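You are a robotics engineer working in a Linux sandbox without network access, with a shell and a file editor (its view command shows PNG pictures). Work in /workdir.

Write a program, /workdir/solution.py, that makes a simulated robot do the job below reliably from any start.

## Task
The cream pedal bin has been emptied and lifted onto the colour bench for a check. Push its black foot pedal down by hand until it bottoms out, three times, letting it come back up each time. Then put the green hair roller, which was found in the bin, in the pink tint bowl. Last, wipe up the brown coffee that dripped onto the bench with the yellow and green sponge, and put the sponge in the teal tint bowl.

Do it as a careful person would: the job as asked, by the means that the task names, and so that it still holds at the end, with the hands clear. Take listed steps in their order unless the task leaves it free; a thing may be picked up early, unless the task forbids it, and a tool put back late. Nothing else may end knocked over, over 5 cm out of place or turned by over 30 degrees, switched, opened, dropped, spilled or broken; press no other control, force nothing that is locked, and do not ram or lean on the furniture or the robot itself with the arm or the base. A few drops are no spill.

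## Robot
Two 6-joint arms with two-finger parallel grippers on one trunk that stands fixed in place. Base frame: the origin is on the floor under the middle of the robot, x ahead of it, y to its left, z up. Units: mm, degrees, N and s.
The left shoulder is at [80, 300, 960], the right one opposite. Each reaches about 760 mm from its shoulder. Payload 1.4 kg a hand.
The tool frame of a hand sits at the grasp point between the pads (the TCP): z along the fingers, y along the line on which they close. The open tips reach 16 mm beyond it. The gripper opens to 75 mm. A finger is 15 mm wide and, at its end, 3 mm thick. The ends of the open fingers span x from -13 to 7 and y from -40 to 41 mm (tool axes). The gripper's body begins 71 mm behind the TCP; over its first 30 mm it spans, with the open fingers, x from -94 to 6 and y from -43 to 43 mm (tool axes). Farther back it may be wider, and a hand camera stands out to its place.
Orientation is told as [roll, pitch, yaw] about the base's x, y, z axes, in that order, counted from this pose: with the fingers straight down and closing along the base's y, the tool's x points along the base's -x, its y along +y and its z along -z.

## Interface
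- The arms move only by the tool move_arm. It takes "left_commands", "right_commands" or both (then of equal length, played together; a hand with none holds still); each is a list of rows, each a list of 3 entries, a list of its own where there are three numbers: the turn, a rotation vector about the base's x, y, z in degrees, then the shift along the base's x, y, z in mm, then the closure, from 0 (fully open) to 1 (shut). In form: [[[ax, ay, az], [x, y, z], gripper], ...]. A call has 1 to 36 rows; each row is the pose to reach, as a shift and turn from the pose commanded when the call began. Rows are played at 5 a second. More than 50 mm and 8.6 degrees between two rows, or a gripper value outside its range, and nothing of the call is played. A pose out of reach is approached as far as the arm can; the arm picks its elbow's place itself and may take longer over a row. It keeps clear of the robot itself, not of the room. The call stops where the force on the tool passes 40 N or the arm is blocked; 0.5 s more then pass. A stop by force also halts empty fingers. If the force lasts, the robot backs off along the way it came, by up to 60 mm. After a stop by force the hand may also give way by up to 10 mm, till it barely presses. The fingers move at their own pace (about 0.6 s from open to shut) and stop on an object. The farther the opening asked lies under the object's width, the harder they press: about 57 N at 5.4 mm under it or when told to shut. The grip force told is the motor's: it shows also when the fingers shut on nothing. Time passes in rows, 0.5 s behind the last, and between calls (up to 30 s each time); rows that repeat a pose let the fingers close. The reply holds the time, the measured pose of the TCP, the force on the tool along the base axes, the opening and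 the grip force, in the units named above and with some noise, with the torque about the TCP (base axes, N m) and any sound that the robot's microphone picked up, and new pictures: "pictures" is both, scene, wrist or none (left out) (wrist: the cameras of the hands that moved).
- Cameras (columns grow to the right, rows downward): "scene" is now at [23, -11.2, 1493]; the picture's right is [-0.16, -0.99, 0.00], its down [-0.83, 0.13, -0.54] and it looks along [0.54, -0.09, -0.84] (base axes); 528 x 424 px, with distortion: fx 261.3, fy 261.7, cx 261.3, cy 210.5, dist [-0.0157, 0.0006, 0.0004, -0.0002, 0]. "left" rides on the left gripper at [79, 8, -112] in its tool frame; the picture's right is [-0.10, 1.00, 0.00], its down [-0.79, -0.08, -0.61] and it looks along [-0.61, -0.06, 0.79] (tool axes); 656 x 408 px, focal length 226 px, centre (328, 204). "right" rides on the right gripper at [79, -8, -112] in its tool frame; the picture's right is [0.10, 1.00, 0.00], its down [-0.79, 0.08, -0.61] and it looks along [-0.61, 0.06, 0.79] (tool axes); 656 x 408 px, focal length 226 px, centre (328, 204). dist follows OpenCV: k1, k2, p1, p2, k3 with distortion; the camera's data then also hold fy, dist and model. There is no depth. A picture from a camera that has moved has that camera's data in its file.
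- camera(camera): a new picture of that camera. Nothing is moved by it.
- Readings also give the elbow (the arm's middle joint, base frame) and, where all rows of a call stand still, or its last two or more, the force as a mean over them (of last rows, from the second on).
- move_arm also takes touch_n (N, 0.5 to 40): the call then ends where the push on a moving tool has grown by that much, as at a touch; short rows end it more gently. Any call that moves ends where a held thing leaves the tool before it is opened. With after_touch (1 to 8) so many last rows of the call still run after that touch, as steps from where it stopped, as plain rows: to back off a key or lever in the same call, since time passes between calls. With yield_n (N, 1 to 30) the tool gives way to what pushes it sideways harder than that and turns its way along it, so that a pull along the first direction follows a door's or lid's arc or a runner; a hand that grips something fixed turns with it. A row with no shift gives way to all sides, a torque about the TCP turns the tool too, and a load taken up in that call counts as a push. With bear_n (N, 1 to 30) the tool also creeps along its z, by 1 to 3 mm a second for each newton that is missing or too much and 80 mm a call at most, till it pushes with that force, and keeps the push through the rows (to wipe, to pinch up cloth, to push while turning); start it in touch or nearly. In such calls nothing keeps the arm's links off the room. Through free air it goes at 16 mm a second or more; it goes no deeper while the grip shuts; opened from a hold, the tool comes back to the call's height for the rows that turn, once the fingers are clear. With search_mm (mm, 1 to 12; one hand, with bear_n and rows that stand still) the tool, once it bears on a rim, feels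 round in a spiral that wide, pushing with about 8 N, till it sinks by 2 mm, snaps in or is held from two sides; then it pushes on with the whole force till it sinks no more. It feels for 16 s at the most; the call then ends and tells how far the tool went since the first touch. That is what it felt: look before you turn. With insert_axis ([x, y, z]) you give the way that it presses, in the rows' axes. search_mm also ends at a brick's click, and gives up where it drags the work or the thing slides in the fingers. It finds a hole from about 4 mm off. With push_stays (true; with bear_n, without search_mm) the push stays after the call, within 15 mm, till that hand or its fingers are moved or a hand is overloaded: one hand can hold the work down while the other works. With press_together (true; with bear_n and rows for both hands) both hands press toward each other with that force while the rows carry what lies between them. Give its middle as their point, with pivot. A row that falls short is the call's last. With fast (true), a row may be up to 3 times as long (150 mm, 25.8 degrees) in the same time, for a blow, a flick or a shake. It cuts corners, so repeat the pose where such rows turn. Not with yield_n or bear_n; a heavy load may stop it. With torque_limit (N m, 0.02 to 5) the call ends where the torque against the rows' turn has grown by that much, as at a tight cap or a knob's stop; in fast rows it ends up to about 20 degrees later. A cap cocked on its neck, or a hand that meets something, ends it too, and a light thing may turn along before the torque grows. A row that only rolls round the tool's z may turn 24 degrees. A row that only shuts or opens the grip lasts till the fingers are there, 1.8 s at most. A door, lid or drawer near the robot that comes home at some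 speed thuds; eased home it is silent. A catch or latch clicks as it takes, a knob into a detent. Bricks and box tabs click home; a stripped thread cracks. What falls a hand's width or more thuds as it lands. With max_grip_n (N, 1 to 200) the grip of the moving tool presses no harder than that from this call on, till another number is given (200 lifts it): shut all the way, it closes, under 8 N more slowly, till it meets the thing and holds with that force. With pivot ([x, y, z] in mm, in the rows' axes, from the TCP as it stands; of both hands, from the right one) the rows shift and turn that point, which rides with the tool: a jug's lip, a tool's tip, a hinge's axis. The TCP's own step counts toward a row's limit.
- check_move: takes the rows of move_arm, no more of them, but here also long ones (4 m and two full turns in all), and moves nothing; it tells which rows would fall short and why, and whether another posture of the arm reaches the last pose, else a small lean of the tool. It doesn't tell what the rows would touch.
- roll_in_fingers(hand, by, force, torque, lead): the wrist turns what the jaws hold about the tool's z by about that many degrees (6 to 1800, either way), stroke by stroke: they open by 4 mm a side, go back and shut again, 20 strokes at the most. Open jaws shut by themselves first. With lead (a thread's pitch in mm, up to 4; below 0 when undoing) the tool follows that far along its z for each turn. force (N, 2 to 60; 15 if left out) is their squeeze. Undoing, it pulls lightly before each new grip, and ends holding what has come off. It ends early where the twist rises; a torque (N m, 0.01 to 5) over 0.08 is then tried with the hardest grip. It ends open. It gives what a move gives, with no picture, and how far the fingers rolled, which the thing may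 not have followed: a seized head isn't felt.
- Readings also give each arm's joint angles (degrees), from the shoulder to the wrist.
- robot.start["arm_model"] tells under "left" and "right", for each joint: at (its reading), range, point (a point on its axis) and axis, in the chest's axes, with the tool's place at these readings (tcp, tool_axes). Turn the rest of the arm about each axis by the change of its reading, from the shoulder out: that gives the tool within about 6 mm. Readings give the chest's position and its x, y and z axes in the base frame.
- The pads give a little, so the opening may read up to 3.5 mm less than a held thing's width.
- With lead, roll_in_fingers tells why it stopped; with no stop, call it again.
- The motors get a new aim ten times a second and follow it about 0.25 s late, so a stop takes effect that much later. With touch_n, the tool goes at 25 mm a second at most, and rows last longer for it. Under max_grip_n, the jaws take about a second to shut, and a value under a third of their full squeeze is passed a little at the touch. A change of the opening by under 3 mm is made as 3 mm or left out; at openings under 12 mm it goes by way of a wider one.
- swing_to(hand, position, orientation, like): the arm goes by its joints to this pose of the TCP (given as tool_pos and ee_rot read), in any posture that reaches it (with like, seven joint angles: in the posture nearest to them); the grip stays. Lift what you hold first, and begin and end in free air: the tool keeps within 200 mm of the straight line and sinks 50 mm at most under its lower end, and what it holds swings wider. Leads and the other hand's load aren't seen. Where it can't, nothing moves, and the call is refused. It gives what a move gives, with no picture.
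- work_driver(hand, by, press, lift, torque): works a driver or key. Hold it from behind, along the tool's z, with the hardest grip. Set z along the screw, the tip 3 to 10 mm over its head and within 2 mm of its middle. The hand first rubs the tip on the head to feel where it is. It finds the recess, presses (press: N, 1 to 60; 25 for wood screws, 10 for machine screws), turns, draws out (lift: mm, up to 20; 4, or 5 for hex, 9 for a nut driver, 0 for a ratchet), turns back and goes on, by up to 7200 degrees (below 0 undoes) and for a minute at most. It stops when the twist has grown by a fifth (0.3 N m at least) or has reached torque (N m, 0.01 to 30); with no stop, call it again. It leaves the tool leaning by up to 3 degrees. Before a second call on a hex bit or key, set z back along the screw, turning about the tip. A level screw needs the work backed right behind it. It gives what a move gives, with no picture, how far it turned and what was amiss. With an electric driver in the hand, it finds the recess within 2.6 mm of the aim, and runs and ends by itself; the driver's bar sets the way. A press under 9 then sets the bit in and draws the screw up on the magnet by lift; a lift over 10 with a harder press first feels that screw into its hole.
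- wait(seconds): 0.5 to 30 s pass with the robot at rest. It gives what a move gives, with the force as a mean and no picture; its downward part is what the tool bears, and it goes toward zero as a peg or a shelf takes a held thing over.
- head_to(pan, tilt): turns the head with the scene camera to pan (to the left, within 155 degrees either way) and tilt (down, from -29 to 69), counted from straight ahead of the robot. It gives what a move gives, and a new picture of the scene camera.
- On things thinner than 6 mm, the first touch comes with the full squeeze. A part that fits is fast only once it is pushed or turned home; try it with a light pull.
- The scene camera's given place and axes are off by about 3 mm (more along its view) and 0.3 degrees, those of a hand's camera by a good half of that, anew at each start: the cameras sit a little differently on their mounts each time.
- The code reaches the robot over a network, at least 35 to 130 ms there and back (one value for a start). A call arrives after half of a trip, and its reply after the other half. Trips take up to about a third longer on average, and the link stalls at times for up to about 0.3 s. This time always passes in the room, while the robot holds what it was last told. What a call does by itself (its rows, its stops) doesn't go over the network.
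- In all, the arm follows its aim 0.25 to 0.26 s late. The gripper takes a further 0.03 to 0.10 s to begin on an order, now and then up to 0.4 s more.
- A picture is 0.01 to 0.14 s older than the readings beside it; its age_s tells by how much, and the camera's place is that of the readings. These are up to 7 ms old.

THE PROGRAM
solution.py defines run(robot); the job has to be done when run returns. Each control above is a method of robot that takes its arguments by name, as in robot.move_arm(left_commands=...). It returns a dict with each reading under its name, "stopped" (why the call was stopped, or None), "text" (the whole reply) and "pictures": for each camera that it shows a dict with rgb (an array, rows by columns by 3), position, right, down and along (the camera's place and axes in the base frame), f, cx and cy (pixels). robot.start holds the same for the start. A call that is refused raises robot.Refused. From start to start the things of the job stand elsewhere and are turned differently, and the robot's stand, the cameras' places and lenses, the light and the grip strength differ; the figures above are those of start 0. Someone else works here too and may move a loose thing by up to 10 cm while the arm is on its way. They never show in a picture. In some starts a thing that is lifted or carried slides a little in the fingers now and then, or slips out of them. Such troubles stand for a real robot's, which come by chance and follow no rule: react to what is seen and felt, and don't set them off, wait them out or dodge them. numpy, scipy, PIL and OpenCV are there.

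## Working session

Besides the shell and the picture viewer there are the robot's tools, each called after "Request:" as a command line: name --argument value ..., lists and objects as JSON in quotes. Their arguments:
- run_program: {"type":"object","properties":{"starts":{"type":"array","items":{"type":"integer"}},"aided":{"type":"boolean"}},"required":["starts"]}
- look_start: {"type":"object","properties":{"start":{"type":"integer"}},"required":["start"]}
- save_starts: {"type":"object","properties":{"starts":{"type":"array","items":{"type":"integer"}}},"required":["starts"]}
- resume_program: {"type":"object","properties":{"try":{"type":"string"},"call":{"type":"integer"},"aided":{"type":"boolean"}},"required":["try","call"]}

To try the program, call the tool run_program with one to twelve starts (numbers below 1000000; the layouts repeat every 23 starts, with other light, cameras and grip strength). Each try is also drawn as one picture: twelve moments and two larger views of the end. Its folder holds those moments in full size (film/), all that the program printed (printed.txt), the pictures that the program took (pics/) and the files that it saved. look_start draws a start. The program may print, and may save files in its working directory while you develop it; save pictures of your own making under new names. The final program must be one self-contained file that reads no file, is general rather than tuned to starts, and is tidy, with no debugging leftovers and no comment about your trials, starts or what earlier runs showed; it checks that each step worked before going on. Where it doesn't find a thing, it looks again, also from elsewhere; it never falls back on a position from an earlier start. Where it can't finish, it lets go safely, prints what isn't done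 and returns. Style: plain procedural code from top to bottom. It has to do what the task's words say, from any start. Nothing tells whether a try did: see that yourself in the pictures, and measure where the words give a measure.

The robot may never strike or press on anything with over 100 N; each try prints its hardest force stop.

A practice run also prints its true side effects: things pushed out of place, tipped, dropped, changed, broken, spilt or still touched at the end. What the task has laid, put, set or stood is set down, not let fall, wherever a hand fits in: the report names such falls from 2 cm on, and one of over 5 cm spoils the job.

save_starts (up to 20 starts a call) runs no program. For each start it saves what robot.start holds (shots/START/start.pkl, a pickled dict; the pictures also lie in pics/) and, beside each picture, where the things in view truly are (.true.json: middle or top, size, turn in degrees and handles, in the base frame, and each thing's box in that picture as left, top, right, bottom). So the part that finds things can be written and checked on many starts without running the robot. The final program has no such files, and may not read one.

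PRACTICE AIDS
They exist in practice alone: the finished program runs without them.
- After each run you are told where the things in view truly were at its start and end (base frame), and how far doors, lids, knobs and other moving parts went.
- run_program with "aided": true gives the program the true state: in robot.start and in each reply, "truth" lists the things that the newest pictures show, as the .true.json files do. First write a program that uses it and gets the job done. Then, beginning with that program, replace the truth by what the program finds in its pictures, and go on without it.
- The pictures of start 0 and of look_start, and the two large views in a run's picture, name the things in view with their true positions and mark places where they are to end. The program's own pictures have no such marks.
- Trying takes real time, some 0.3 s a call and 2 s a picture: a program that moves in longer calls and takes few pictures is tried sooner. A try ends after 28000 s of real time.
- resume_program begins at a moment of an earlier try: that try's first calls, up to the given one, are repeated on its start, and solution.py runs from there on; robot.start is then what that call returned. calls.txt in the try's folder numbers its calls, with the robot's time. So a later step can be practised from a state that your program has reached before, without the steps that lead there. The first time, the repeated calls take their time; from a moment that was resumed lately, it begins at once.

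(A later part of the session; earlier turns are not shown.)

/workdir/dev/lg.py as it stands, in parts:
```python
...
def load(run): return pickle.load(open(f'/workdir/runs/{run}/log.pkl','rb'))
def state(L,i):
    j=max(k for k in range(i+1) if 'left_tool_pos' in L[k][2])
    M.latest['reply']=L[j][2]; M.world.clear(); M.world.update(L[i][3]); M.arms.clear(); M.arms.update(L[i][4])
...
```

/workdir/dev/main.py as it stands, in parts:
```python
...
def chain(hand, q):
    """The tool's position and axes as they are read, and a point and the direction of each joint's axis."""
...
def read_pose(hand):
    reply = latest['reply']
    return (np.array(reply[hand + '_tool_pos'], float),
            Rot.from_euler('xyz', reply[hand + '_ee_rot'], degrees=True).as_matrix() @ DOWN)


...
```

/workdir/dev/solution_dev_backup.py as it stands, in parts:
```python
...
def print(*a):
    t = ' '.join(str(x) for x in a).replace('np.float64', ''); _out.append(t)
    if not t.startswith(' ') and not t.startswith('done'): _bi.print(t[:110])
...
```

```bash
cd /workdir; export OMP_NUM_THREADS=1; python - <<'EOF'
import sys,glob; sys.path.insert(0,'/workdir/dev')
from lg import *
for d in sorted(glob.glob('/workdir/runs/01[0-9]_*/log.pkl')):
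    run=d.split('/')[-2]
    L=load(run)
    for i,e in enumerate(L[:-3]):
        if e[0]=='move_arm' and e[2]['stopped'] and L[i+1][0]=='move_arm' and not L[i+1][2]['stopped']:
            h='left' if 'left_commands' in e[1] else 'right'
            j=i+2
            aim=L[j][4][h]['aim']; pa,Ra=chain(h,aim)[:2]
            c=pa-np.array(L[i+1][1][h+'_commands'][-1][1])
            state(L,i); p,R=M.read_pose(h)
            print(run,i,e[2]['stopped'][:48],(c-p),Rot.from_matrix(Ra@R.T).as_rotvec(degrees=True),e[2][h+'_ft_force'])
L=load('017_start60')
for i in (85,86,87,90,91,92,93,110):
    e=L[i]; print(i,len(e[1]['left_commands']),e[1]['left_commands'][-1][1:],e[2]['left_tool_pos'],e[2]['left_ee_rot'],e[2]['left_opening'],[ (t['centre'],np.array(t['corners'])[:,2].tolist()) for t in e[2]['truth'] if t['name']=='sponge'])
EOF
```

```text
010_start10 86 stopped in row 2 (right hand): the held thing le [-0.2 -1.1 -6.2] [-0.4  0.6  0. ] [-1.3, -0.9, -0.2]
010_start26 88 stopped in row 3 (left hand): the held thing lef [ -0.9  -0.4 -13.6] [0.4 0.7 0.1] [0.1, 0.2, -1.0]
010_start26 96 stopped in row 1 (left hand): the held thing lef [-3.7  0.8 -5.6] [0.1 1.4 0. ] [0.4, 0.1, 0.8]
010_start26 102 stopped in row 14 (left hand): the held thing le [-0.5 -0.6 -4.8] [-0.   0.5 -0.1] [-0.9, 0.1, 0.6]
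011_start29 102 stopped in row 24 (left hand): the held thing le [ 0.  -6.3 -5.1] [-2.   0.4 -0.3] [0.5, 0.8, 1.6]
011_start36 100 stopped in row 7 (left hand): the held thing lef [-4.5 -3.3 -7.4] [-1.2  1.6 -0.4] [-1.0, 1.3, -0.2]
011_start36 106 stopped in row 20 (left hand): the held thing le [-3.5 -2.3 -7.7] [-0.6  1.2 -0.3] [-5.9, -0.1, 1.4]
012_start38 67 stopped in row 13 (right hand): the held thing l [-0.9  0.9 -2. ] [ 0.1  0.4 -0. ] [-2.6, 1.4, -0.7]
015_start55 13 stopped in row 4 (left hand): the held thing lef [-1.6  1.7 -7.1] [0.6 0.9 0.1] [0.5, 0.3, 0.1]
016_start47 118 stopped in row 13 (left hand): the held thing le [-2.   0.2 -7.1] [0.1 0.1 0.1] [2.0, 0.7, 0.7]
016_start49 110 stopped in row 4 (left hand): the held thing lef [-0.2  0.1 -3.9] [ 0.2  0.4 -0.1] [-0.6, 1.0, 1.6]
016_start56 229 stopped in row 4 (left hand): the held thing lef [-1.7  0.2 -5.4] [0.1 0.7 0.1] [0.5, -0.4, -0.1]
017_start56 23 stopped in row 4 (right hand): the arm was block [-13.8  -5.1 -28.2] [-2.3  5.6  0.1] [-6.9, -2.8, 1.6]
017_start56 36 stopped in row 4 (right hand): the arm was block [-12.2  -5.  -27. ] [-2.1  5.   0.1] [-7.0, -3.4, 1.0]
017_start56 49 stopped in row 4 (right hand): the arm was block [-13.4  -5.1 -28.6] [-2.3  5.6  0.1] [-7.5, -2.9, 1.9]
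017_start57 95 stopped in row 6 (left hand): the held thing lef [-1.4 -0.4 -4.1] [-0.1  0.6 -0. ] [0.0, -0.3, 2.8]
017_start60 86 stopped in row 5 (left hand): the held thing lef [-1.4  0.8 -3.6] [ 0.1  0.3 -0.1] [0.0, -0.3, -0.3]
017_start60 92 stopped in row 2 (left hand): the held thing lef [-1.4  0.6 -2.4] [-0.1  0.5  0.1] [0.0, -0.1, -0.1]
017_start60 97 stopped in row 2 (left hand): the held thing lef [-2.  -0.5 -2.5] [-0.1  0.4  0.1] [0.3, 0.6, 0.8]
017_start60 104 stopped in row 4 (left hand): the held thing lef [-1.5 -1.6 -2.3] [-0.1  0.4 -0.1] [1.0, -0.2, 0.9]
017_start60 114 stopped in row 5 (left hand): the held thing lef [-2.1 -0.3 -3.7] [-0.2  0.5  0. ] [-0.1, 0.9, -0.7]
017_start65 36 stopped in row 4 (left hand): the arm was blocke [-10.8   5.4 -20.7] [ 2.5  3.9 -0.5] [-2.9, 1.2, 2.1]
85 9 [[0.0, 0.0, 0.0], 0.5760000000000001] [471.1, 127.9, 884.4] [1.7, -40.6, 8.0] 32.5 [([490.0, 133.0, 877.0], [864.0, 872.0, 866.0, 889.0])]
86 7 [[3.4891977052881202, -2.194120729993898, 82.92912602150238], 0.5760000000000001] [471.6, 129.1, 922.6] [2.7, -39.7, 7.5] 33.2 [([491.0, 133.0, 912.0], [899.0, 904.0, 902.0, 898.0])]
87 10 [[-8.756120862017381, 4.830149837193871, 60.0], 0.5760000000000001] [461.5, 134.7, 973.7] [3.3, -39.0, 7.0] 33.2 [([480.0, 139.0, 962.0], [949.0, 955.0, 953.0, 973.0])]
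90 5 [[-1.3593065288878847, 0.6671868672841015, -42.34390473762835], 0.5760000000000001] [504.0, 370.3, 903.6] [2.4, -40.4, -0.6] 33.2 [([524.0, 370.0, 895.0], [883.0, 886.0, 886.0, 883.0])]
91 6 [[-16.316961774295294, -3.454300510515793, -22.97299727528423], 0.5760000000000001] [494.1, 368.2, 886.2] [1.7, -37.6, -0.1] 33.5 [([514.0, 368.0, 878.0], [890.0, 870.0, 870.0, 865.0])]
92 10 [[-9.854531633454233, -1.699472354953102, 60.0], 0.5760000000000001] [489.8, 366.8, 888.7] [1.5, -36.5, -0.1] 33.2 [([509.0, 367.0, 879.0], [890.0, 872.0, 872.0, 890.0])]
93 10 [[-9.854531633454233, -1.699472354953102, 60.0], 0.5760000000000001] [478.0, 365.6, 941.1] [1.3, -35.5, 0.1] 33.2 [([497.0, 365.0, 930.0], [940.0, 924.0, 924.0, 940.0])]
110 6 [[-16.665089670106795, -1.188474219040188, -23.051056744303082], 0.5760000000000001] [498.5, 369.5, 886.2] [1.9, -37.9, -0.7] 33.2 [([519.0, 370.0, 878.0], [890.0, 870.0, 870.0, 865.0])]
```

```bash
cd /workdir && wc -l dev/main.py && sed -n 1,400p dev/main.py
```

```text
1143 dev/main.py
"""Presses the bin's pedal three times, puts the hair roller in the pink bowl,
wipes up the coffee with the sponge and puts the sponge in the teal bowl.

Things are found by matching their outlines in the scene camera. Close to a thing, the
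hand's camera tells where the fingers truly are. Units: mm, degrees, N.
"""
from itertools import product

import cv2
import numpy as np
from scipy.optimize import least_squares
from scipy.spatial.transform import Rotation as Rot

BENCH = 860.0                       # height of the bench top
UP = np.array([0.0, 0.0, 1.0])
DOWN = np.diag([-1.0, 1.0, -1.0])   # tool axes with the fingers straight down
SIDE = {'left': 1.0, 'right': -1.0}

UPPER_ARM, FOREARM, WRIST_LINK, FOREARM_BEND = 264.0, 252.3, 74.0, 13.8
WRIST_POINT = np.array([-44.0, 0.0, -166.3])        # in the tool frame
STIFFNESS = np.array([80, 80, 80, 10, 10, 10])      # of the joints, N m per radian
FRICTION_LAG = np.array([0.15, 0.5, 0.4, 0.4, 0.15, 0.2])
FULL_OPENING, FINGER_TIP = 75.0, 16.0

PEDAL_TOP, PEDAL_STROKE, BIN_HEIGHT = 44.0, 26.0, 345.0
BIN_MIDDLE = np.array([150.0, 0.0, 0.0])            # from the pedal, which is the bin's origin
BOWL_HEIGHT, BOWL_RADIUS = 56.0, 66.0
BOWL_INSIDE = (40, 50, 57, 64), (4, 14, 32, BOWL_HEIGHT)    # radii and heights
HOVER = BENCH + 105.0               # the empty fingers pass over all low things at this height
WIPE_FORCE = 5.5
CARRIER = {'roller': 'right', 'sponge': 'left'}     # the hand on the side of the thing's bowl

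world = {}      # the things as last seen, by name
arms = {}       # for each hand: the commanded joints, the closure, the readings' error and what it holds
latest = {}     # the last reply, the last survey picture, the coffee's points and the like


# ---------------------------------------------------------------- shapes

def rings(*profile):
    """Points on a body of revolution, given as (radius, height) pairs."""
    a = np.linspace(0, 2 * np.pi, 24, endpoint=False)
    return np.vstack([np.c_[r * np.cos(a), r * np.sin(a), np.full(24, z)] for r, z in profile])


def block(x0, x1, half_y, z0, z1, bevel=3.0):
    """Corners of a box with bevelled upright edges."""
    plan = [(x0, half_y - bevel), (x0 + bevel, half_y), (x1 - bevel, half_y), (x1, half_y - bevel)]
    return np.array([[x, s * y, z] for x, y in plan for s in (-1, 1) for z in (z0, z1)], float)


def bowl(colour):
    body = rings((40, 0), (51, 14), (58, 32), (BOWL_RADIUS, BOWL_HEIGHT))
    return dict(parts=[(body, colour), (block(60, 101, 15, 52, 55, 1), colour)], yaws=range(0, 360, 30),
                solids=[(0, 0, 0, BOWL_RADIUS, BOWL_HEIGHT), (82, 20, 15, 0, BOWL_HEIGHT)])


def sponge(parts, turn, width, height, grip_height):
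    return dict(parts=parts, yaws=range(0, turn, 30), solids=[(0, 45, width / 2, 0, height)],
                width=width, height=height, grip_height=grip_height, pinch=0.53 * width, squeeze=18)


def roller(points, yaws, solid, grip_height):
    return dict(parts=[(points, 'green')], yaws=yaws, solids=[solid],
                width=40, height=solid[4], grip_height=grip_height, pinch=24, squeeze=12)


# parts: convex pieces with their colour; solids: (middle x, half x, half y, rounding, top);
# pinch and squeeze: the opening that is asked for to hold the thing, and the most force for it
SHAPES = {
    'bin': dict(parts=[(rings((123, 0), (123, 28)) + BIN_MIDDLE, 'dark'),
                       (rings((122, 28), (122, 200)) + BIN_MIDDLE, None),
                       (block(-20, 26, 45, 32, PEDAL_TOP, 6), 'dark')],
                solids=[(BIN_MIDDLE[0], 0, 0, 126, BIN_HEIGHT + 30), (2, 23, 45, 0, PEDAL_TOP)]),
    'pink bowl': bowl('pink'),
    'teal bowl': bowl('teal'),
    'sponge': sponge([(block(-45, 45, 30, 0, 24), 'yellow'), (block(-45, 45, 30, 24, 32), 'green')], 180, 60, 32, 20),
    'sponge upside down': sponge([(block(-45, 45, 30, 0, 8), 'green'), (block(-45, 45, 30, 8, 32), 'yellow')],
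                                 180, 60, 32, 20),
    'sponge on its side': sponge([(block(-45, 45, 12, 0, 60) - [0, 4, 0], 'yellow'),
                                  (block(-45, 45, 4, 0, 60, 1) + [0, 12, 0], 'green')], 360, 32, 60, 33),
    'roller': roller(rings((18.7, 0), (18.7, 55)), [0], (0, 0, 0, 20, 55), 33),
    'roller lying': roller(rings((18, -27.5), (18, 27.5))[:, ::-1] + 18 * UP, range(0, 180, 30),
                           (0, 28, 18, 0, 36), 22),
}


def all_points(parts):
    return np.vstack([points for points, _ in parts])


def placed(points, at, yaw):
    """A shape's points for a thing that stands on the bench."""
    return points @ Rot.from_euler('z', yaw, degrees=True).as_matrix().T + [at[0], at[1], BENCH]


def level(heading):
    return np.array([np.cos(np.radians(heading)), np.sin(np.radians(heading)), 0.0])


def level_grid(xs, ys, z):
    x, y = np.meshgrid(xs, ys, indexing='ij')
    return np.stack([x, y, np.full_like(x, z)], -1)


# ---------------------------------------------------------------- arm geometry

def orient(heading, tilt, lean=0.0, roll=0.0):
    """Tool axes with the fingers tilted from straight down toward the heading."""
    turn = Rot.from_euler('ZXY', [heading, lean, -tilt], degrees=True) * Rot.from_euler('z', roll, degrees=True)
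    return turn.as_matrix() @ DOWN


def arm_base(hand):
    return np.array([60.0, 300.0 * SIDE[hand], 960.0])


def bearing(hand, point):
    """Heading from the arm's base to a point."""
    return np.degrees(np.arctan2(point[1] - arm_base(hand)[1], point[0] - arm_base(hand)[0]))


def joints_for(hand, p, R):
    """The six joint readings at which the tool truly has this pose; out of reach, the arm is stretched toward it."""
    p, R = p - arms[hand]['shift'], arms[hand]['turn'].T @ R
    wrist = p + R @ WRIST_POINT - arm_base(hand)
    swing = np.arctan2(wrist[1], wrist[0])
    out, fingers = level(np.degrees(swing)), R[:, 2]
    tilt = np.arctan2(fingers @ out, -fingers[2])
    motor = np.cos(tilt) * out + np.sin(tilt) * UP
    r, h = wrist @ out - 20 - WRIST_LINK * np.sin(tilt), wrist[2] + WRIST_LINK * np.cos(tilt)
    bend = np.arccos(np.clip((r * r + h * h - UPPER_ARM ** 2 - FOREARM ** 2) / (2 * UPPER_ARM * FOREARM), -1, 1))
    shoulder = np.arctan2(r, h) - np.arctan2(FOREARM * np.sin(bend), UPPER_ARM + FOREARM * np.cos(bend))
    elbow = bend + np.radians(FOREARM_BEND)
    return np.degrees([swing, shoulder, elbow, np.pi - tilt - shoulder - elbow,
                       np.arcsin(fingers[1] * out[0] - fingers[0] * out[1]),
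                       np.arctan2(-R[:, 1] @ motor, -R[:, 0] @ motor)])


def chain(hand, q):
    """The tool's position and axes as they are read, and a point and the direction of each joint's axis."""
    a = np.radians(q)
    out, across = level(q[0]), level(q[0] + 90)
    ray = lambda angle: np.sin(angle) * out + np.cos(angle) * UP
    shoulder = arm_base(hand) + 20 * out
    elbow = shoulder + UPPER_ARM * ray(a[1])
    knuckle = elbow + FOREARM * ray(a[1] + a[2] - np.radians(FOREARM_BEND))
    link, motor = ray(a[1:4].sum()), ray(a[1:4].sum() - np.pi / 2)
    wrist = knuckle + WRIST_LINK * link
    fingers = np.cos(a[4]) * link + np.sin(a[4]) * across
    side = np.cos(a[4]) * across - np.sin(a[4]) * link
    R = np.array([-np.cos(a[5]) * motor - np.sin(a[5]) * side, np.cos(a[5]) * side - np.sin(a[5]) * motor, fingers]).T
    return (wrist - R @ WRIST_POINT, R, np.array([arm_base(hand), shoulder, elbow, knuckle, wrist, wrist]),
            np.array([UP, across, across, across, motor, -fingers]))


def true_pose(hand, p, R):
    """A tool pose as it is read, corrected by what the hand's camera has shown."""
    return p + arms[hand]['shift'], arms[hand]['turn'] @ R


def pose_at(hand, q):
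    return true_pose(hand, *chain(hand, q)[:2])


def spare_reach(q):
    """How much farther the arm could stretch; negative near the end of a wrist joint's range."""
    if abs(q[3]) > 83 or abs(q[4]) > 75 or abs(q[5]) > 110:
        return -1.0
    return (UPPER_ARM + FOREARM) * (1 - np.cos(np.radians(q[2] - FOREARM_BEND) / 2))


def joints_within_reach(hand, p, R):
    """Joint angles for the pose, with the fingers tilted farther outward if the reach needs it."""
    outward = Rot.from_rotvec(-level(bearing(hand, p) + 90), degrees=True).as_matrix()
    for _ in range(20):
        q = joints_for(hand, p, R)
        if q[2] > FOREARM_BEND + 14:
            break
        R = outward @ R
    return q


def give(hand, q, force, moment=(0.0, 0.0, 0.0)):
    """How far the soft joints must be commanded beyond q for the tool to exert this load."""
    p, _, points, axes = chain(hand, q)
    return np.degrees((axes * (np.cross(p - points, force) / 1000 + moment)).sum(1) / STIFFNESS)


def finger_balls():
    """Balls (x, y, z, radius) that fill one finger, y counted from its pad."""
    sections = ((14, -9, 4), (4, -15, 7), (-10, -26, 12), (-25, -42, 17), (-42, -62, 22), (-58, -84, 25))
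    return np.array([[x, thick / 2, z, thick / 2 + 1] for z, back, thick in sections
                     for x in np.linspace(back + thick / 2, 7 - thick / 2, (20 - back) // 14 + 1)])


FINGER_BALLS = finger_balls()
BODY_BALLS = np.array([[x, y, -85, 19] for x in (-80, -56, -32, -8) for y in (-30, 0, 30)]
                      + [[-44, 0, z, 33] for z in (-115, -140, -166, -190)]
                      + [[x, 4, -120, 9] for x in (0, 20, 40, 60)] + [[84, 8, -118, 17]], float)


def arm_balls(hand, q, opening):
    """Middles and radii of balls that fill the hand, its camera, the wrist and the forearm."""
    (p, R), (points, axes) = pose_at(hand, q), chain(hand, q)[2:]
    pad = FINGER_BALLS + [0, opening / 2, 0, 0]
    tool = np.vstack([pad, pad * [1, -1, 1, 1], BODY_BALLS * [1, SIDE[hand], 1, 1]])
    motors = [points[4] + 50 * axes[4], points[4] + 75 * axes[4], points[3] + 40 * axes[4]]
    forearm = [points[3] + k * (points[2] - points[3]) for k in np.linspace(0, 1, 6)]
    return (np.vstack([p + tool[:, :3] @ R.T, np.array(motors + forearm) + arms[hand]['shift']]),
            np.r_[tool[:, 3], [35] * 3, [40] * 6])


def solids(but=()):
    """Rows (x, y, cos, sin, half x, half y, rounding, top) for the things on the bench."""
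    return np.array([[*(thing['at'] + x * level(thing['yaw'])[:2]), *level(thing['yaw'])[:2], *size]
                     for name, thing in world.items() if name not in but
                     for x, *size in SHAPES[thing['shape']]['solids']]).reshape(-1, 8)


def distances(points, obstacles):
    """For each point, the distance to the nearest of the solids."""
    x, y, cos, sin, half_x, half_y, rounding, top = obstacles.T
    dx, dy = points[:, :1] - x, points[:, 1:2] - y
    a, b = np.abs(dx * cos + dy * sin) - half_x, np.abs(dy * cos - dx * sin) - half_y
    plan = np.hypot(np.maximum(a, 0), np.maximum(b, 0)) + np.minimum(np.maximum(a, b), 0) - rounding
    above = points[:, 2:] - BENCH - top
    gap = np.hypot(np.maximum(plan, 0), np.maximum(above, 0)) + np.minimum(np.maximum(plan, above), 0)
    return gap.min(1, initial=500.0)


def held_parts(held, slid=(0.0, 0.0, 0.0)):
    """The held thing's parts in the tool frame, if it has slid so far along x and z and swung so far."""
    middle, axes = held['middle'] + [slid[0], 0, slid[1]], orient(0, held['tilt'] + slid[2])
    return [(middle + points @ axes, colour) for points, colour in held['parts']]


def held_points(hand, p, R):
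    """The held thing's corners when the tool has this pose."""
    return p + all_points(held_parts(arms[hand]['held'])) @ R.T


def clearance(hand, q, opening, obstacles, free_tips=False):
    """The least gap between the arm with its load and the room, less an allowance for the hand's uncertain lean."""
    p, R = pose_at(hand, q)
    middles, radii = arm_balls(hand, q, opening)
    lever = np.linalg.norm(middles - p, axis=1)
    gaps = np.where(free_tips & (lever < 40), 500.0, distances(middles, obstacles))
    gaps = np.minimum(gaps, np.where(lever < 70, 500.0, middles[:, 2] - BENCH))
    gap = (gaps - radii - 0.06 * np.minimum(lever, 150)).min()
    return min(gap, distances(held_points(hand, p, R), obstacles).min()) if arms[hand]['held'] else gap


# ---------------------------------------------------------------- moving

def read_pose(hand):
    reply = latest['reply']
    return (np.array(reply[hand + '_tool_pos'], float),
            Rot.from_euler('xyz', reply[hand + '_ee_rot'], degrees=True).as_matrix() @ DOWN)


def tool_pose(hand):
    return true_pose(hand, *read_pose(hand))


def joints_now(hand):
    return joints_for(hand, *tool_pose(hand))


def opening_now(hand):
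    return latest['reply'][hand + '_opening']


def between(hand, q0, q1, step):
    """Joint rows from q0 to q1, with the tool going at most about step mm from one to the next."""
    length = np.linalg.norm(chain(hand, q1)[0] - chain(hand, q0)[0])
    count = int(np.ceil(max(length / step, np.abs(q1 - q0).max() / 8, 1)))
    while True:
        rows = np.linspace(q0, q1, count + 1)
        poses = [chain(hand, q)[:2] for q in rows]
        if all(np.linalg.norm(p1 - p0) < 45 and np.trace(R1 @ R0.T) > 1 + 2 * np.cos(np.radians(8))
               for (p0, R0), (p1, R1) in zip(poses, poses[1:])):
            return list(rows[1:])
        count += 1


def regain(robot, hand):
    """A stop changes the commanded pose: lifts the hand off what it met and reads that pose anew."""
    arm, before = arms[hand], joints_now(hand)
    rows = [[[0, 0, 0], (k * (6 * UP - level(before[0]))).tolist(), arm['closure']] for k in range(1, 11)]
    for _ in range(3):
        latest['reply'] = robot.move_arm(**{hand + '_commands': rows})
        if not latest['reply']['stopped']:
            break
    arm['aim'] = joints_now(hand) + FRICTION_LAG * np.tanh(joints_now(hand) - before)
    arm['trim'] = np.zeros(6)


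def move(robot, hand, goals, step=30.0, rest=0, opening=None, **options):
    """Commands the joints through the goals. False if the robot stopped on the way."""
    arm = arms[hand]
    if opening is not None:
        arm['closure'] = 1 - opening / FULL_OPENING
    path = [q for q0, q1 in zip([arm['aim']] + goals, goals) for q in between(hand, q0, q1, step)]
    path += [goals[-1]] * rest
    latest['heard'] = ''
    while path:
        part, path = path[:36], path[36:]
        p0, R0 = chain(hand, arm['aim'])[:2]
        rows = [[Rot.from_matrix(R @ R0.T).as_rotvec(degrees=True).tolist(), (p - p0).tolist(), arm['closure']]
                for p, R, _, _ in (chain(hand, q) for q in part)]
        reply = latest['reply'] = robot.move_arm(**{hand + '_commands': rows}, **options)
        latest['heard'] += ''.join(line for line in reply['text'].splitlines() if line.startswith('heard'))
        arm['aim'] = part[-1]
        if reply['stopped']:
            print(f"{hand} arm: {reply['stopped']}")
            regain(robot, hand)
            return False
    return True


def miss_size(miss, R):
    """The length of a miss, in which the part across the fingers counts double."""
    return np.linalg.norm(miss @ R * [1, 2, 1])


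def reach(robot, hand, p, R, step=12.0, within=None):
    """A short move to a pose; if within is given, it is trimmed till the readings are that close."""
    arm, goal = arms[hand], joints_within_reach(hand, p, R)
    lead = FRICTION_LAG * np.tanh((goal - joints_now(hand)) / 0.3)
    for _ in range(4):
        if not move(robot, hand, [goal + lead + arm['trim']], step):
            return False
        if not within:
            break
        arm['trim'] = np.clip(arm['trim'] + 0.8 * (goal - joints_now(hand)), -1.5, 1.5)
        if miss_size(tool_pose(hand)[0] - p, R) < within:
            break
    return True


def travel(robot, hand, p, R, opening=None):
    """A long move through free air, drawn back and raised as far as the things in the way need."""
    start, goal = joints_now(hand), joints_within_reach(hand, p, R)
    obstacles = solids()
    gap = lambda q: clearance(hand, q, max(opening_now(hand), opening or 0), obstacles)
    wanted = min(25.0, gap(start) - 1, gap(goal) - 1)

    def withdrawn(q, back, lift):
        at, axes = pose_at(hand, q)
        return joints_within_reach(hand, at - back * level(q[0]) + lift * UP, axes)

    best = None
    back_cost = 3 if arms[hand]['held'] else 1          # what is carried is to stay over the bench
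    for back, lift in sorted(product((0, 50, 100, 160), (0, 30, 70)), key=lambda way: back_cost * way[0] + way[1]):
        route = [withdrawn(start, back, lift), withdrawn(goal, back, lift), goal]
        rows = [q for q0, q1 in zip([start] + route, route) for q in np.linspace(q0, q1, 10)]
        least = min(gap(q) for q in rows) - 50 * any(abs(q[3]) > 87 for q in route)
        if best is None or least > best[0]:
            best = least, route
        if least >= wanted:
            break
    arms[hand].update(parked=False, trim=np.zeros(6))
    return move(robot, hand, best[1], 22.0 if arms[hand]['held'] else 32.0, opening=opening)


def rise(robot, hand, height, step=12.0):
    """Lifts the tool straight up to the height, if it is lower."""
    p, R = tool_pose(hand)
    return p[2] > height - 5 or reach(robot, hand, np.r_[p[:2], height], R, step)


def park(robot, hand):
    """Swings an empty arm out to its side, clear of the bench and of the scene camera's view."""
    if not arms[hand]['parked']:
        rise(robot, hand, HOVER + 10, 20.0)
        arms[hand]['parked'] = travel(robot, hand, np.array([200, 540 * SIDE[hand], 1010.0]),
                                      orient(60 * SIDE[hand], 20), FULL_OPENING)


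# ---------------------------------------------------------------- seeing

def project(cam, points):
    """Pixels at which a camera sees points of the base frame."""
    rel = np.atleast_2d(points) - cam['position']
    depth = np.maximum(rel @ cam['along'], 5.0)
    x, y = rel @ cam['right'] / depth, rel @ cam['down'] / depth
    if 'dist' in cam:
        k1, k2, p1, p2, k3 = cam['dist']
        r = np.minimum(x * x + y * y, 4.0)
        gain = 1 + r * (k1 + r * (k2 + r * k3))
        x, y = (x * gain + 2 * p1 * x * y + p2 * (r + 2 * x * x),
                y * gain + 2 * p2 * x * y + p1 * (r + 2 * y * y))
    return np.c_[cam['f'] * x + cam['cx'], cam.get('fy', cam['f']) * y + cam['cy']]


def back_project(cam, pixels, height):
    """Points at the given height that lie behind the pixels."""
    lens = np.array([[cam['f'], 0, cam['cx']], [0, cam.get('fy', cam['f']), cam['cy']], [0, 0, 1]])
    flat = cv2.undistortPoints(np.array(pixels, float).reshape(-1, 1, 2), lens,
```

```bash
cd /workdir && sed -n 400,800p dev/main.py
```

```text
    flat = cv2.undistortPoints(np.array(pixels, float).reshape(-1, 1, 2), lens,
                               np.array(cam.get('dist', np.zeros(5)), float))[:, 0]
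    rays = cam['along'] + flat[:, :1] * cam['right'] + flat[:, 1:] * cam['down']
    return cam['position'] + rays * (height - cam['position'][2]) / np.minimum(rays[:, 2:], -1e-3)


def sample(cam, image, points):
    """Values of an image at points of the base frame; zero outside of it."""
    u = np.rint(project(cam, points.reshape(-1, 3))).astype(int)
    inside = (u >= 0).all(1) & (u < image.shape[1::-1]).all(1)
    values = np.zeros((len(u),) + image.shape[2:], image.dtype)
    values[inside] = image[u[inside, 1], u[inside, 0]]
    return values.reshape(points.shape[:-1] + image.shape[2:])


def read_picture(cam):
    """Adds to a picture its colours relative to the white bench and a mask for each colour."""
    pixels = np.mgrid[0:cam['rgb'].shape[1]:5, 0:cam['rgb'].shape[0]:5].reshape(2, -1).T
    spots, colours = back_project(cam, pixels, BENCH), cam['rgb'][pixels[:, 1], pixels[:, 0]].astype(float)
    pale = (colours.min(1) > 60) & (colours.min(1) > 0.7 * colours.max(1))
    on_top = pale & (np.abs(spots[:, 0] - 530) < 130) & (np.abs(spots[:, 1]) < 560)
    bench = colours[on_top if on_top.sum() > 30 else colours.min(1) >= np.median(colours.min(1))]
    white = np.maximum(np.median(bench[bench.min(1) >= np.median(bench.min(1))], 0), 1)
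    rgb = cv2.GaussianBlur((cam['rgb'] / white).astype(np.float32), (0, 0), 0.7)
    hue, sat, val = cv2.split(cv2.cvtColor(rgb, cv2.COLOR_RGB2HSV))
    chroma = sat * val
    hues = lambda low, high: (hue > low) & (hue < high)
    view = dict(cam, tone=rgb, known=np.ones(hue.shape, bool))
    view['green'] = hues(76, 164) & (val < 0.8) & ((chroma > 0.07) | (sat > 0.2) & (chroma > 0.025))
    view['yellow'] = hues(38, 76) & (chroma > 0.16) & (sat > 0.24)
    view['teal'] = hues(164, 200) & ((chroma > 0.2) | (sat > 0.5) & (chroma > 0.07))
    view['pink'] = hues(310, 355) & (chroma > 0.17)
    dark = (val < 0.45) & (chroma < 0.12) & ~view['teal']
    for blob in blobs(cv2.morphologyEx(view['green'].astype(np.uint8), cv2.MORPH_OPEN, np.ones((3, 3)))):
        outline = cv2.convexHull(blob.astype(np.int32))
        if len(blob) > 0.55 * cv2.contourArea(outline):
            view['green'] |= dark & (cv2.fillConvexPoly(np.zeros(dark.shape, np.uint8), outline, 1) > 0)
    view['dark'] = dark & ~view['green']
    view['brown'] = hues(8, 46) & (sat > 0.3) & (chroma > 0.14) & (val < 0.85)
    view['bare'] = (val > 0.55) & (sat < 0.16)
    return view


def paint(cam, parts, pixels, soft, colours):
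    """How much of each colour the convex parts, the farthest first, put on the pixels."""
    image = np.zeros((len(pixels), len(colours)), np.float32)
    for points, colour in sorted(parts, key=lambda part: -np.linalg.norm(part[0].mean(0) - cam['position'])):
        u = project(cam, points)
        hull = u[cv2.convexHull(u.astype(np.float32), returnPoints=False)[:, 0]]
        edge = np.roll(hull, -1, 0) - hull
        normal = edge[:, ::-1] * [1, -1] / (np.linalg.norm(edge, axis=1, keepdims=True) + 1e-9)
        depth = (normal.astype(np.float32) @ pixels.T - (normal * hull).sum(1, keepdims=True).astype(np.float32)).max(0)
        cover = np.clip(0.5 - depth / (2 * soft), 0, 1)[:, None]
        image += cover * (np.array([c == colour for c in colours], np.float32) - image)
    return image


def match(view, draw, spread, blurs):
    """Finds the values for which draw(values) looks like the picture; also gives the overlap, 0 to 1."""
    x = np.zeros(len(spread))
    colours = sorted({c for _, c in draw(x) if c})
    seen = np.dstack([view[c] for c in colours]).astype(np.float32)
    others = np.any([view[c] for c in ('green', 'yellow', 'teal', 'pink') if c not in colours], 0)
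    known = view['known'] & ~(cv2.dilate(others.astype(np.uint8), np.ones((3, 3))).astype(bool) & ~seen.any(2))
    for blur in blurs:
        u = project(view, np.vstack([p for p, c in draw(x * spread) if c]))
        low = np.clip(u.min(0) - 3 * blur - 3, 0, seen.shape[1::-1]).astype(int)
        high = np.clip(u.max(0) + 3 * blur + 4, 0, seen.shape[1::-1]).astype(int)
        if (high - low).min() < 6:
            return x * spread, 0.0
        stride = int(max(1, blur // 2, np.sqrt(np.prod(high - low) / 5000)))
        window = np.s_[low[1]:high[1]:stride, low[0]:high[0]:stride]
        pixels = np.dstack(np.mgrid[window][::-1]).reshape(-1, 2).astype(np.float32)
        target, weight = cv2.blur(seen, (stride | 1, stride | 1)).reshape(seen.shape)[window], known[window][..., None]
        model = lambda v: paint(view, draw(v * spread), pixels, stride, colours).reshape(target.shape)
        gain = 8 * stride / np.sqrt((high - low).sum())
        misfit = lambda v: np.r_[gain * cv2.GaussianBlur((model(v) - target) * weight, (0, 0), blur / stride).ravel(), v]
        slope = lambda v: (np.array([misfit(v + 0.02 * e) for e in np.eye(len(v))]) - misfit(v)).T / 0.02
        x = least_squares(misfit, x, slope, max_nfev=14, xtol=1e-3, ftol=1e-3).x
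    drawn = model(x)
    near = weight * cv2.dilate((drawn.max(2) > 0.5).astype(np.uint8), np.ones((7, 7)))[..., None]
    return x * spread, float((np.minimum(drawn, target) * near).sum() / ((np.maximum(drawn, target) * near).sum() + 5))


def fit(view, thing, leeway, yaw_leeway, blurs):
    """The thing's best place in a picture, and the overlap there."""
    draw = lambda x: [(placed(points, thing['at'] + x[:2], thing['yaw'] + x[2]), colour)
                      for points, colour in SHAPES[thing['shape']]['parts']]
    x, overlap = match(view, draw, np.array([leeway, leeway, yaw_leeway], float), blurs)
    return dict(thing, at=thing['at'] + x[:2], yaw=thing['yaw'] + x[2]), overlap


def blobs(mask):
    """Pixel lists of the connected parts of a mask."""
    count, labels, stats, _ = cv2.connectedComponentsWithStats(mask.astype(np.uint8))
    return [np.argwhere(labels == k)[:, ::-1] for k in range(1, count) if stats[k, 4] >= 12]


def on_bench(point):
    return 300 < point[0] < 900 and abs(point[1]) < 700


def find(view, name):
    """Looks for the roller, the sponge or a bowl anywhere in a picture."""
    shapes = [shape for shape in SHAPES if shape.startswith(name)]
    mask = np.any([view[colour] for _, colour in SHAPES[name]['parts']], 0) & view['known']
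    best, best_overlap = None, 0.68
    for blob in blobs(cv2.morphologyEx(mask.astype(np.uint8), cv2.MORPH_CLOSE, np.ones((3, 3)))):
        at = back_project(view, blob.mean(0), BENCH + SHAPES[name]['solids'][0][4] / 2)[0]
        outline = project(view, placed(all_points(SHAPES[name]['parts']), at, 0))
        if not on_bench(at) or not 0.3 < len(blob) / cv2.contourArea(cv2.convexHull(outline.astype(np.float32))) < 2.5:
            continue
        for shape in shapes:
            guesses = [dict(shape=shape, at=at[:2], yaw=yaw) for yaw in SHAPES[shape]['yaws']]
            guess = max((fit(view, guess, 20, 10, [2]) for guess in guesses), key=lambda found: found[1])[0]
            thing, overlap = fit(view, guess, 20, 20, [1])
            overlap -= 0.02 * (shape != name)
            if overlap > best_overlap:
                best, best_overlap = thing, overlap
    if best is None and name.endswith('bowl') and name in world:        # little shows of a bowl that is filled
        thing, overlap = fit(view, world[name], 10, 10, [2, 1])
        best = thing if overlap > 0.55 else None
    return best


def find_bin(view):
    """Finds the bin by its black pedal, base ring and lid rim against the light wall and bench."""
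    dark = cv2.GaussianBlur(view['dark'].astype(np.float32), (0, 0), 1.5)
    arc = lambda radius, z: [BIN_MIDDLE - radius * level(a) + z * UP for a in (-60, -45, -30, 30, 45, 60)]
    marks = [(arc(125, 11), 1.0), (arc(126, BIN_HEIGHT - 3), 1.0), (arc(122, 60) + arc(122, 290), -1.0),
             (arc(160, 0), -1.0), ([[x, y, PEDAL_TOP] for x in (-12, 12) for y in (-28, 0, 28)], 1.0)]
    places = level_grid(np.arange(370., 750, 6), np.arange(-400., 400, 6), 0).reshape(-1, 1, 3)
    yaws = range(-45, 46, 15)
    scores = np.array([sum(sign * sample(view, dark, places + placed(np.array(points), (0, 0), yaw)).mean(1)
                           for points, sign in marks) for yaw in yaws])
    turn, place = np.unravel_index(scores.argmax(), scores.shape)
    thing, overlap = fit(view, dict(shape='bin', at=places[place, 0, :2], yaw=yaws[turn]), 10, 10, [2, 1])
    return thing if scores.max() > 1.2 and overlap > 0.55 else None


def find_coffee(view):
    """Bench points of the brown patch that lies on bare bench."""
    grid = level_grid(np.arange(330., 760, 3), np.arange(-600., 600, 3), BENCH)
    brown, bare = sample(view, view['brown'], grid), sample(view, view['bare'], grid)
    best, best_score = None, 0.5
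    for blob in blobs(brown):
        patch = np.zeros(brown.shape, np.uint8)
        patch[blob[:, 1], blob[:, 0]] = 1
        around = cv2.dilate(patch, np.ones((15, 15))) > cv2.dilate(patch, np.ones((7, 7)))
        size = 3 * np.ptp(blob, axis=0)
        score = bare[around].mean()
        if 25 < size.min() and size.max() < 140 and blob[:, 1].max() < len(grid) - 1 and score > best_score:
            best, best_score = grid[blob[:, 1], blob[:, 0]], score
    return best


def scene_view(robot):
    """A new picture of the scene camera, with the arms masked out."""
    view = read_picture(robot.camera(camera='scene')['pictures']['scene'])
    mask = np.zeros(view['known'].shape, np.uint8)
    for hand in SIDE:
        middles, radii = arm_balls(hand, joints_now(hand), opening_now(hand))
        depths = (middles - view['position']) @ view['along']
        for pixel, radius, depth in zip(project(view, middles), radii, depths):
            if depth > 100:
                cv2.circle(mask, tuple(int(k) for k in pixel), int((radius + 8) * view['f'] / depth), 1, -1)
    view['known'] = mask == 0
    return view


def hand_view(robot, hand):
    """A new picture of a hand's camera, with the camera's place corrected and the hand masked out."""
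    cam, turn = robot.camera(camera=hand)['pictures'][hand], arms[hand]['turn']
    p, R = tool_pose(hand)
    view = read_picture(dict(cam, position=p + turn @ (cam['position'] - read_pose(hand)[0]),
                             **{axis: turn @ cam[axis] for axis in ('right', 'down', 'along')}))
    finger = np.array([[x, opening_now(hand) / 2 + y, z]
                       for z, back, thick in ((FINGER_TIP, -8, 3), (-52, -82, 25), (-72, -88, 25))
                       for x in (back, 7) for y in (0, thick)])
    body = np.array(list(product((-94, 6), (-52, 52), (-58, -105))))
    mask = np.zeros(view['known'].shape, np.uint8)
    for part in (finger, finger * [1, -1, 1], body):
        cv2.fillConvexPoly(mask, cv2.convexHull(project(view, p + part @ R.T).astype(np.int32)), 1)
    black = (view['dark'] & (view['tone'].max(2) < 0.29)).astype(np.uint8)      # without the shadows seen close up
    return dict(view, known=cv2.dilate(mask, np.ones((11, 11))) == 0,
                dark=cv2.morphologyEx(black, cv2.MORPH_CLOSE, np.ones((5, 5))) > 0)


def survey(robot, needed):
    """With both arms out of the way, finds the things anew; turns the head till the needed ones are seen."""
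    for hand in SIDE:
        park(robot, hand)
    seen = {}
    for pan, tilt in ((0, 50), (-22, 56), (22, 56), (0, 66)):
        if latest['head'] != (pan, tilt):
            latest['reply'], latest['head'] = robot.head_to(pan=pan, tilt=tilt), (pan, tilt)
        view = latest['survey'] = scene_view(robot)
        if latest['coffee'] is None:
            latest['coffee'] = find_coffee(view)
        for name in ('bin', 'pink bowl', 'teal bowl', 'sponge', 'roller'):
            thing = seen.get(name) or (find_bin(view) if name == 'bin' else find(view, name))
            if thing:
                seen[name] = thing
            if thing and name == 'sponge':
                view = dict(view, green=view['green'] & ~silhouette(view, thing, 3))
        if all(name in seen or name == 'coffee' and latest['coffee'] is not None for name in needed):
            break
    world.update(seen)
    for name in ('sponge', 'roller'):
        if name not in seen:
            world.pop(name, None)
    missing = [name for name in needed if name not in seen and (name != 'coffee' or latest['coffee'] is None)]
    if missing:
        print('not found:', ', '.join(missing))
    return not missing


def silhouette(view, thing, margin):
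    """Mask of the pixels that a thing covers."""
    points = placed(all_points(SHAPES[thing['shape']]['parts']), thing['at'], thing['yaw'])
    mask = np.zeros(view['known'].shape, np.uint8)
    cv2.fillConvexPoly(mask, cv2.convexHull(np.rint(project(view, points)).astype(np.int32)), 1)
    return cv2.dilate(mask, np.ones((margin, margin))) > 0


def greyed(view):
    """Mask of the dim pixels without colour, as which the sponge's green face shows at a grazing angle."""
    return ~(view['green'] | view['yellow']) & (view['tone'].max(2) < 0.6)


def sight(robot, hand, name, first=True):
    """Learns the error of the hand's readings from a thing in its camera. False if the thing is not where it was."""
    view, thing, arm, p = hand_view(robot, hand), world[name], arms[hand], tool_pose(hand)[0]
    if name == 'sponge' and not first:
        view['known'] &= ~(silhouette(view, thing, 3) & greyed(view))
    turned = lambda x: Rot.from_rotvec(x[3:6], degrees=True).as_matrix()
    draw = lambda x: [(p + (placed(points, thing['at'], thing['yaw'] + x[6]) - p - x[:3]) @ turned(x), colour)
                      for points, colour in SHAPES[thing['shape']]['parts']]
    lean = {'roller': 1.0, 'sponge': 3.0}.get(name, 2.0)       # a small thing tells little about the hand's lean
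    spread = [8, 8, 8] + [lean] * 3 if first else [5, 5, 2.5] + [lean / 4] * 3
    x, overlap = match(view, draw, np.array(spread + [{'sponge': 0.1, 'bin': 1.0}.get(name, 3.0)]), [12, 5, 1.5])
    shift, turn = arm['shift'] + x[:3], turned(x) @ arm['turn']
    print(f'   sight {name} overlap {overlap:.2f} shift {shift.round(1)} turn {Rot.from_matrix(turn).as_rotvec(degrees=True).round(1)} dyaw {x[6]:.1f}') #DEV
    error = max(np.hypot(*shift[:2]) / 34, abs(shift[2]) / 48, np.degrees(Rot.from_matrix(turn).magnitude()) / 11)
    if overlap < (0.65 if name == 'bin' else 0.78) or error > 1 + 0.15 * min(arm['doubts'], 3):
        print(f'the {name} is not where it was')
        arm['doubts'] += 1          # if that goes on after new looks, the hand is farther off than is usual
        return False
    arm.update(shift=shift, turn=turn)
    return True


def home_in(robot, hand, name, p, R, within):
    """Moves and looks in turn till the hand is truly at a pose near the thing."""
    for _ in range(3):
        if not (reach(robot, hand, p, R, 10.0, within - 1) and sight(robot, hand, name, first=False)):
            return False
        if miss_size(tool_pose(hand)[0] - p, R) < within:
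            break
    return True


# ---------------------------------------------------------------- the pedal

def plan_press():
    """The hand, the tool pose on the pedal's top and its tilt that keep best clear of the other things."""
    bin_, obstacles = world['bin'], solids()
    best = None
    for hand, aside, swing, tilt, roll in product(SIDE, (0, -14, 14), (0, -15, 15, -30, 30), (30, 35, 40, 45),
                                                  (0, -30, 30, -60, 60, -85, 85)):
        cost = 0.2 * tilt + 0.1 * abs(aside) + 0.05 * abs(swing) + 0.02 * abs(roll)
        if best and 22 - cost <= best[0]:
            continue
        tip = placed(np.array([4, aside, PEDAL_TOP]), bin_['at'], bin_['yaw'])
        R = orient(bearing(hand, tip) + swing, tilt, roll=roll)
        p = tip - FINGER_TIP * R[:, 2]
        poses = [joints_for(hand, p + dz * UP, R) for dz in (-PEDAL_STROKE - 4, 0, 40)]
        if min(spare_reach(q) for q in poses) < 20:
            continue
        low = obstacles.copy()
        low[low[:, 7] == PEDAL_TOP, 7] = 0
        gap = min(clearance(hand, q, 0, low, free_tips=True) for q in poses)
        if best is None or min(gap, 22) - cost > best[0]:
            best = min(gap, 22) - cost, gap, hand, p, R
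            dev = aside, swing, tilt, roll #DEV
    print('   press plan', best[1], best[2], dev) #DEV
    return best[2:] if best and best[1] > 0 else None


def sponge_under_pedal():
    """Whether the sponge reaches under the pedal, where it would keep the pedal from bottoming out."""
    if 'sponge' not in world or 'bin' not in world:
        return False
    sponge_, half = world['sponge'], SHAPES[world['sponge']['shape']]['width'] / 2
    foot = level_grid(np.linspace(-45, 45, 19), np.linspace(-half, half, 13), 0).reshape(-1, 3)
    obstacles = solids()
    gaps = distances(placed(foot, sponge_['at'], sponge_['yaw']), obstacles[obstacles[:, 7] == PEDAL_TOP])
    print('   pedal gap', gaps.min().round(1)) #DEV
    return gaps.min() < 0


def lid_is_open(robot):
    """Whether the bin's dark inside shows."""
    view = scene_view(robot)
    mouth = rings((20, BIN_HEIGHT), (50, BIN_HEIGHT), (80, BIN_HEIGHT)) + BIN_MIDDLE
    return sample(view, view['dark'], placed(mouth, world['bin']['at'], world['bin']['yaw'])).mean() > 0.5


def push_to_bottom(robot, hand, p, R, first_force):
    """Pushes down harder and harder till the pedal goes no farther. Gives the force that moved it, or None."""
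    height, needed, clicked = p[2], None, False
    for force in [5.0, *np.arange(first_force, 40, 3.0)]:
        q = joints_within_reach(hand, np.r_[p[:2], height], R)
        went_on = move(robot, hand, [q + arms[hand]['trim'] + give(hand, q, -force * UP)], 10.0, rest=1)
        clicked = clicked or 'click' in latest['heard']
        before, height = height, tool_pose(hand)[0][2]
        print(f'   push {force} {(tool_pose(hand)[0] - p).round()} {latest["reply"][hand + "_ft_force"]} {latest["heard"]}', [t['now'] for t in latest['reply'].get('truth') or [] if t['name'] == 'pedal']) #DEV
        if not went_on:
            return (needed or force) if clicked else None
        if needed and (before - height < 5 or force > needed + 5):
            break
        if needed is None and (clicked or p[2] - height > PEDAL_STROKE + 10):
            needed = force
    return needed if clicked or lid_is_open(robot) else None


def let_pedal_up(robot, hand, p, R):
    """Takes the load off, lifts the fingers slowly and waits till the lid is down again."""
    move(robot, hand, [joints_within_reach(hand, np.r_[p[:2], tool_pose(hand)[0][2]], R)], 14.0)
    reach(robot, hand, p - 16 * UP, R, 2.0)
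    reach(robot, hand, p + 8 * UP, R, 0.8)
    reach(robot, hand, p + 25 * UP, R, 8.0)
    for _ in range(4):
        if not lid_is_open(robot):
            return True
        latest['reply'] = robot.wait(seconds=1.5)
    return False


def press_pedal(robot):
    for _ in range(3):
        if not (survey(robot, ['bin']) and sponge_under_pedal()):
            break
        move_aside(robot, 'sponge')
    presses, force = 0, 8.0
    for _ in range(4):
        plan = survey(robot, ['bin']) and plan_press()
        if not plan:
            continue
        hand, p, R = plan
        aloof = np.r_[(p - 45 * level(world['bin']['yaw']))[:2], HOVER]
        if not (travel(robot, hand, aloof, R, FULL_OPENING) and sight(robot, hand, 'bin')):
            continue
        move(robot, hand, [arms[hand]['aim']], rest=3, opening=0.0, max_grip_n=20)
        if not home_in(robot, hand, 'bin', p + 25 * UP, R, 7.0):
            continue
        while presses < 3:
            reach(robot, hand, p + 14 * UP, R, 8.0, within=5.0)
            needed = push_to_bottom(robot, hand, p, R, force)
            came_up = let_pedal_up(robot, hand, p, R)
            presses += needed is not None
            if needed is None or not came_up:
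                break
            force = max(8.0, needed - 6)
        reach(robot, hand, aloof, R, 15.0)
        if presses == 3:
            return came_up or not lid_is_open(robot)
    return False


# ---------------------------------------------------------------- taking and setting down

def way_out(R):
    """The step along the pads' faces that raises the tool by 1 mm."""
    way = UP - R[2, 1] * R[:, 1]
    return way / way[2]


def plan_grip(name, hands, tilts, best_tilt):
    """A grip across the thing's width that is in reach and keeps clear of the other things."""
    thing, obstacles = world[name], solids(but=[name])
    shape = SHAPES[thing['shape']]
    upright = len(shape['yaws']) == 1
    slides = (0, -8, 8, -16, 16) if name == 'sponge' else (0,)
    best = None
    for hand in hands:
        headings = bearing(hand, thing['at']) + np.arange(-75, 76, 15) if upright else thing['yaw'] + np.array([0, 180])
        for heading, tilt, lean, slide in product(headings, tilts, (0,) if upright else (0, -5, 5, -10, 10), slides):
            swing = abs((heading - bearing(hand, thing['at']) + 180) % 360 - 180)
            cost = 0.3 * abs(tilt - best_tilt) + 0.4 * abs(lean) + 0.35 * abs(slide) + 0.03 * swing
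            if best and 18 - cost <= best['score']:
                continue
            R = orient(heading, tilt, lean)
            p = (np.r_[thing['at'], BENCH + shape['grip_height'] - 4] + slide * level(heading)
                 + (4 + 0.3 * abs(lean)) * way_out(R))
            poses = [joints_for(hand, at, R) for at in (p, p + 30 * way_out(R), np.r_[p[:2], HOVER])]
            spare = min(spare_reach(q) for q in poses)
            if spare < 8:
                continue
            gap = min(clearance(hand, q, FULL_OPENING, obstacles) for q in poses)
            score = min(gap, 18) - cost - 0.2 * max(0, 30 - spare)
```

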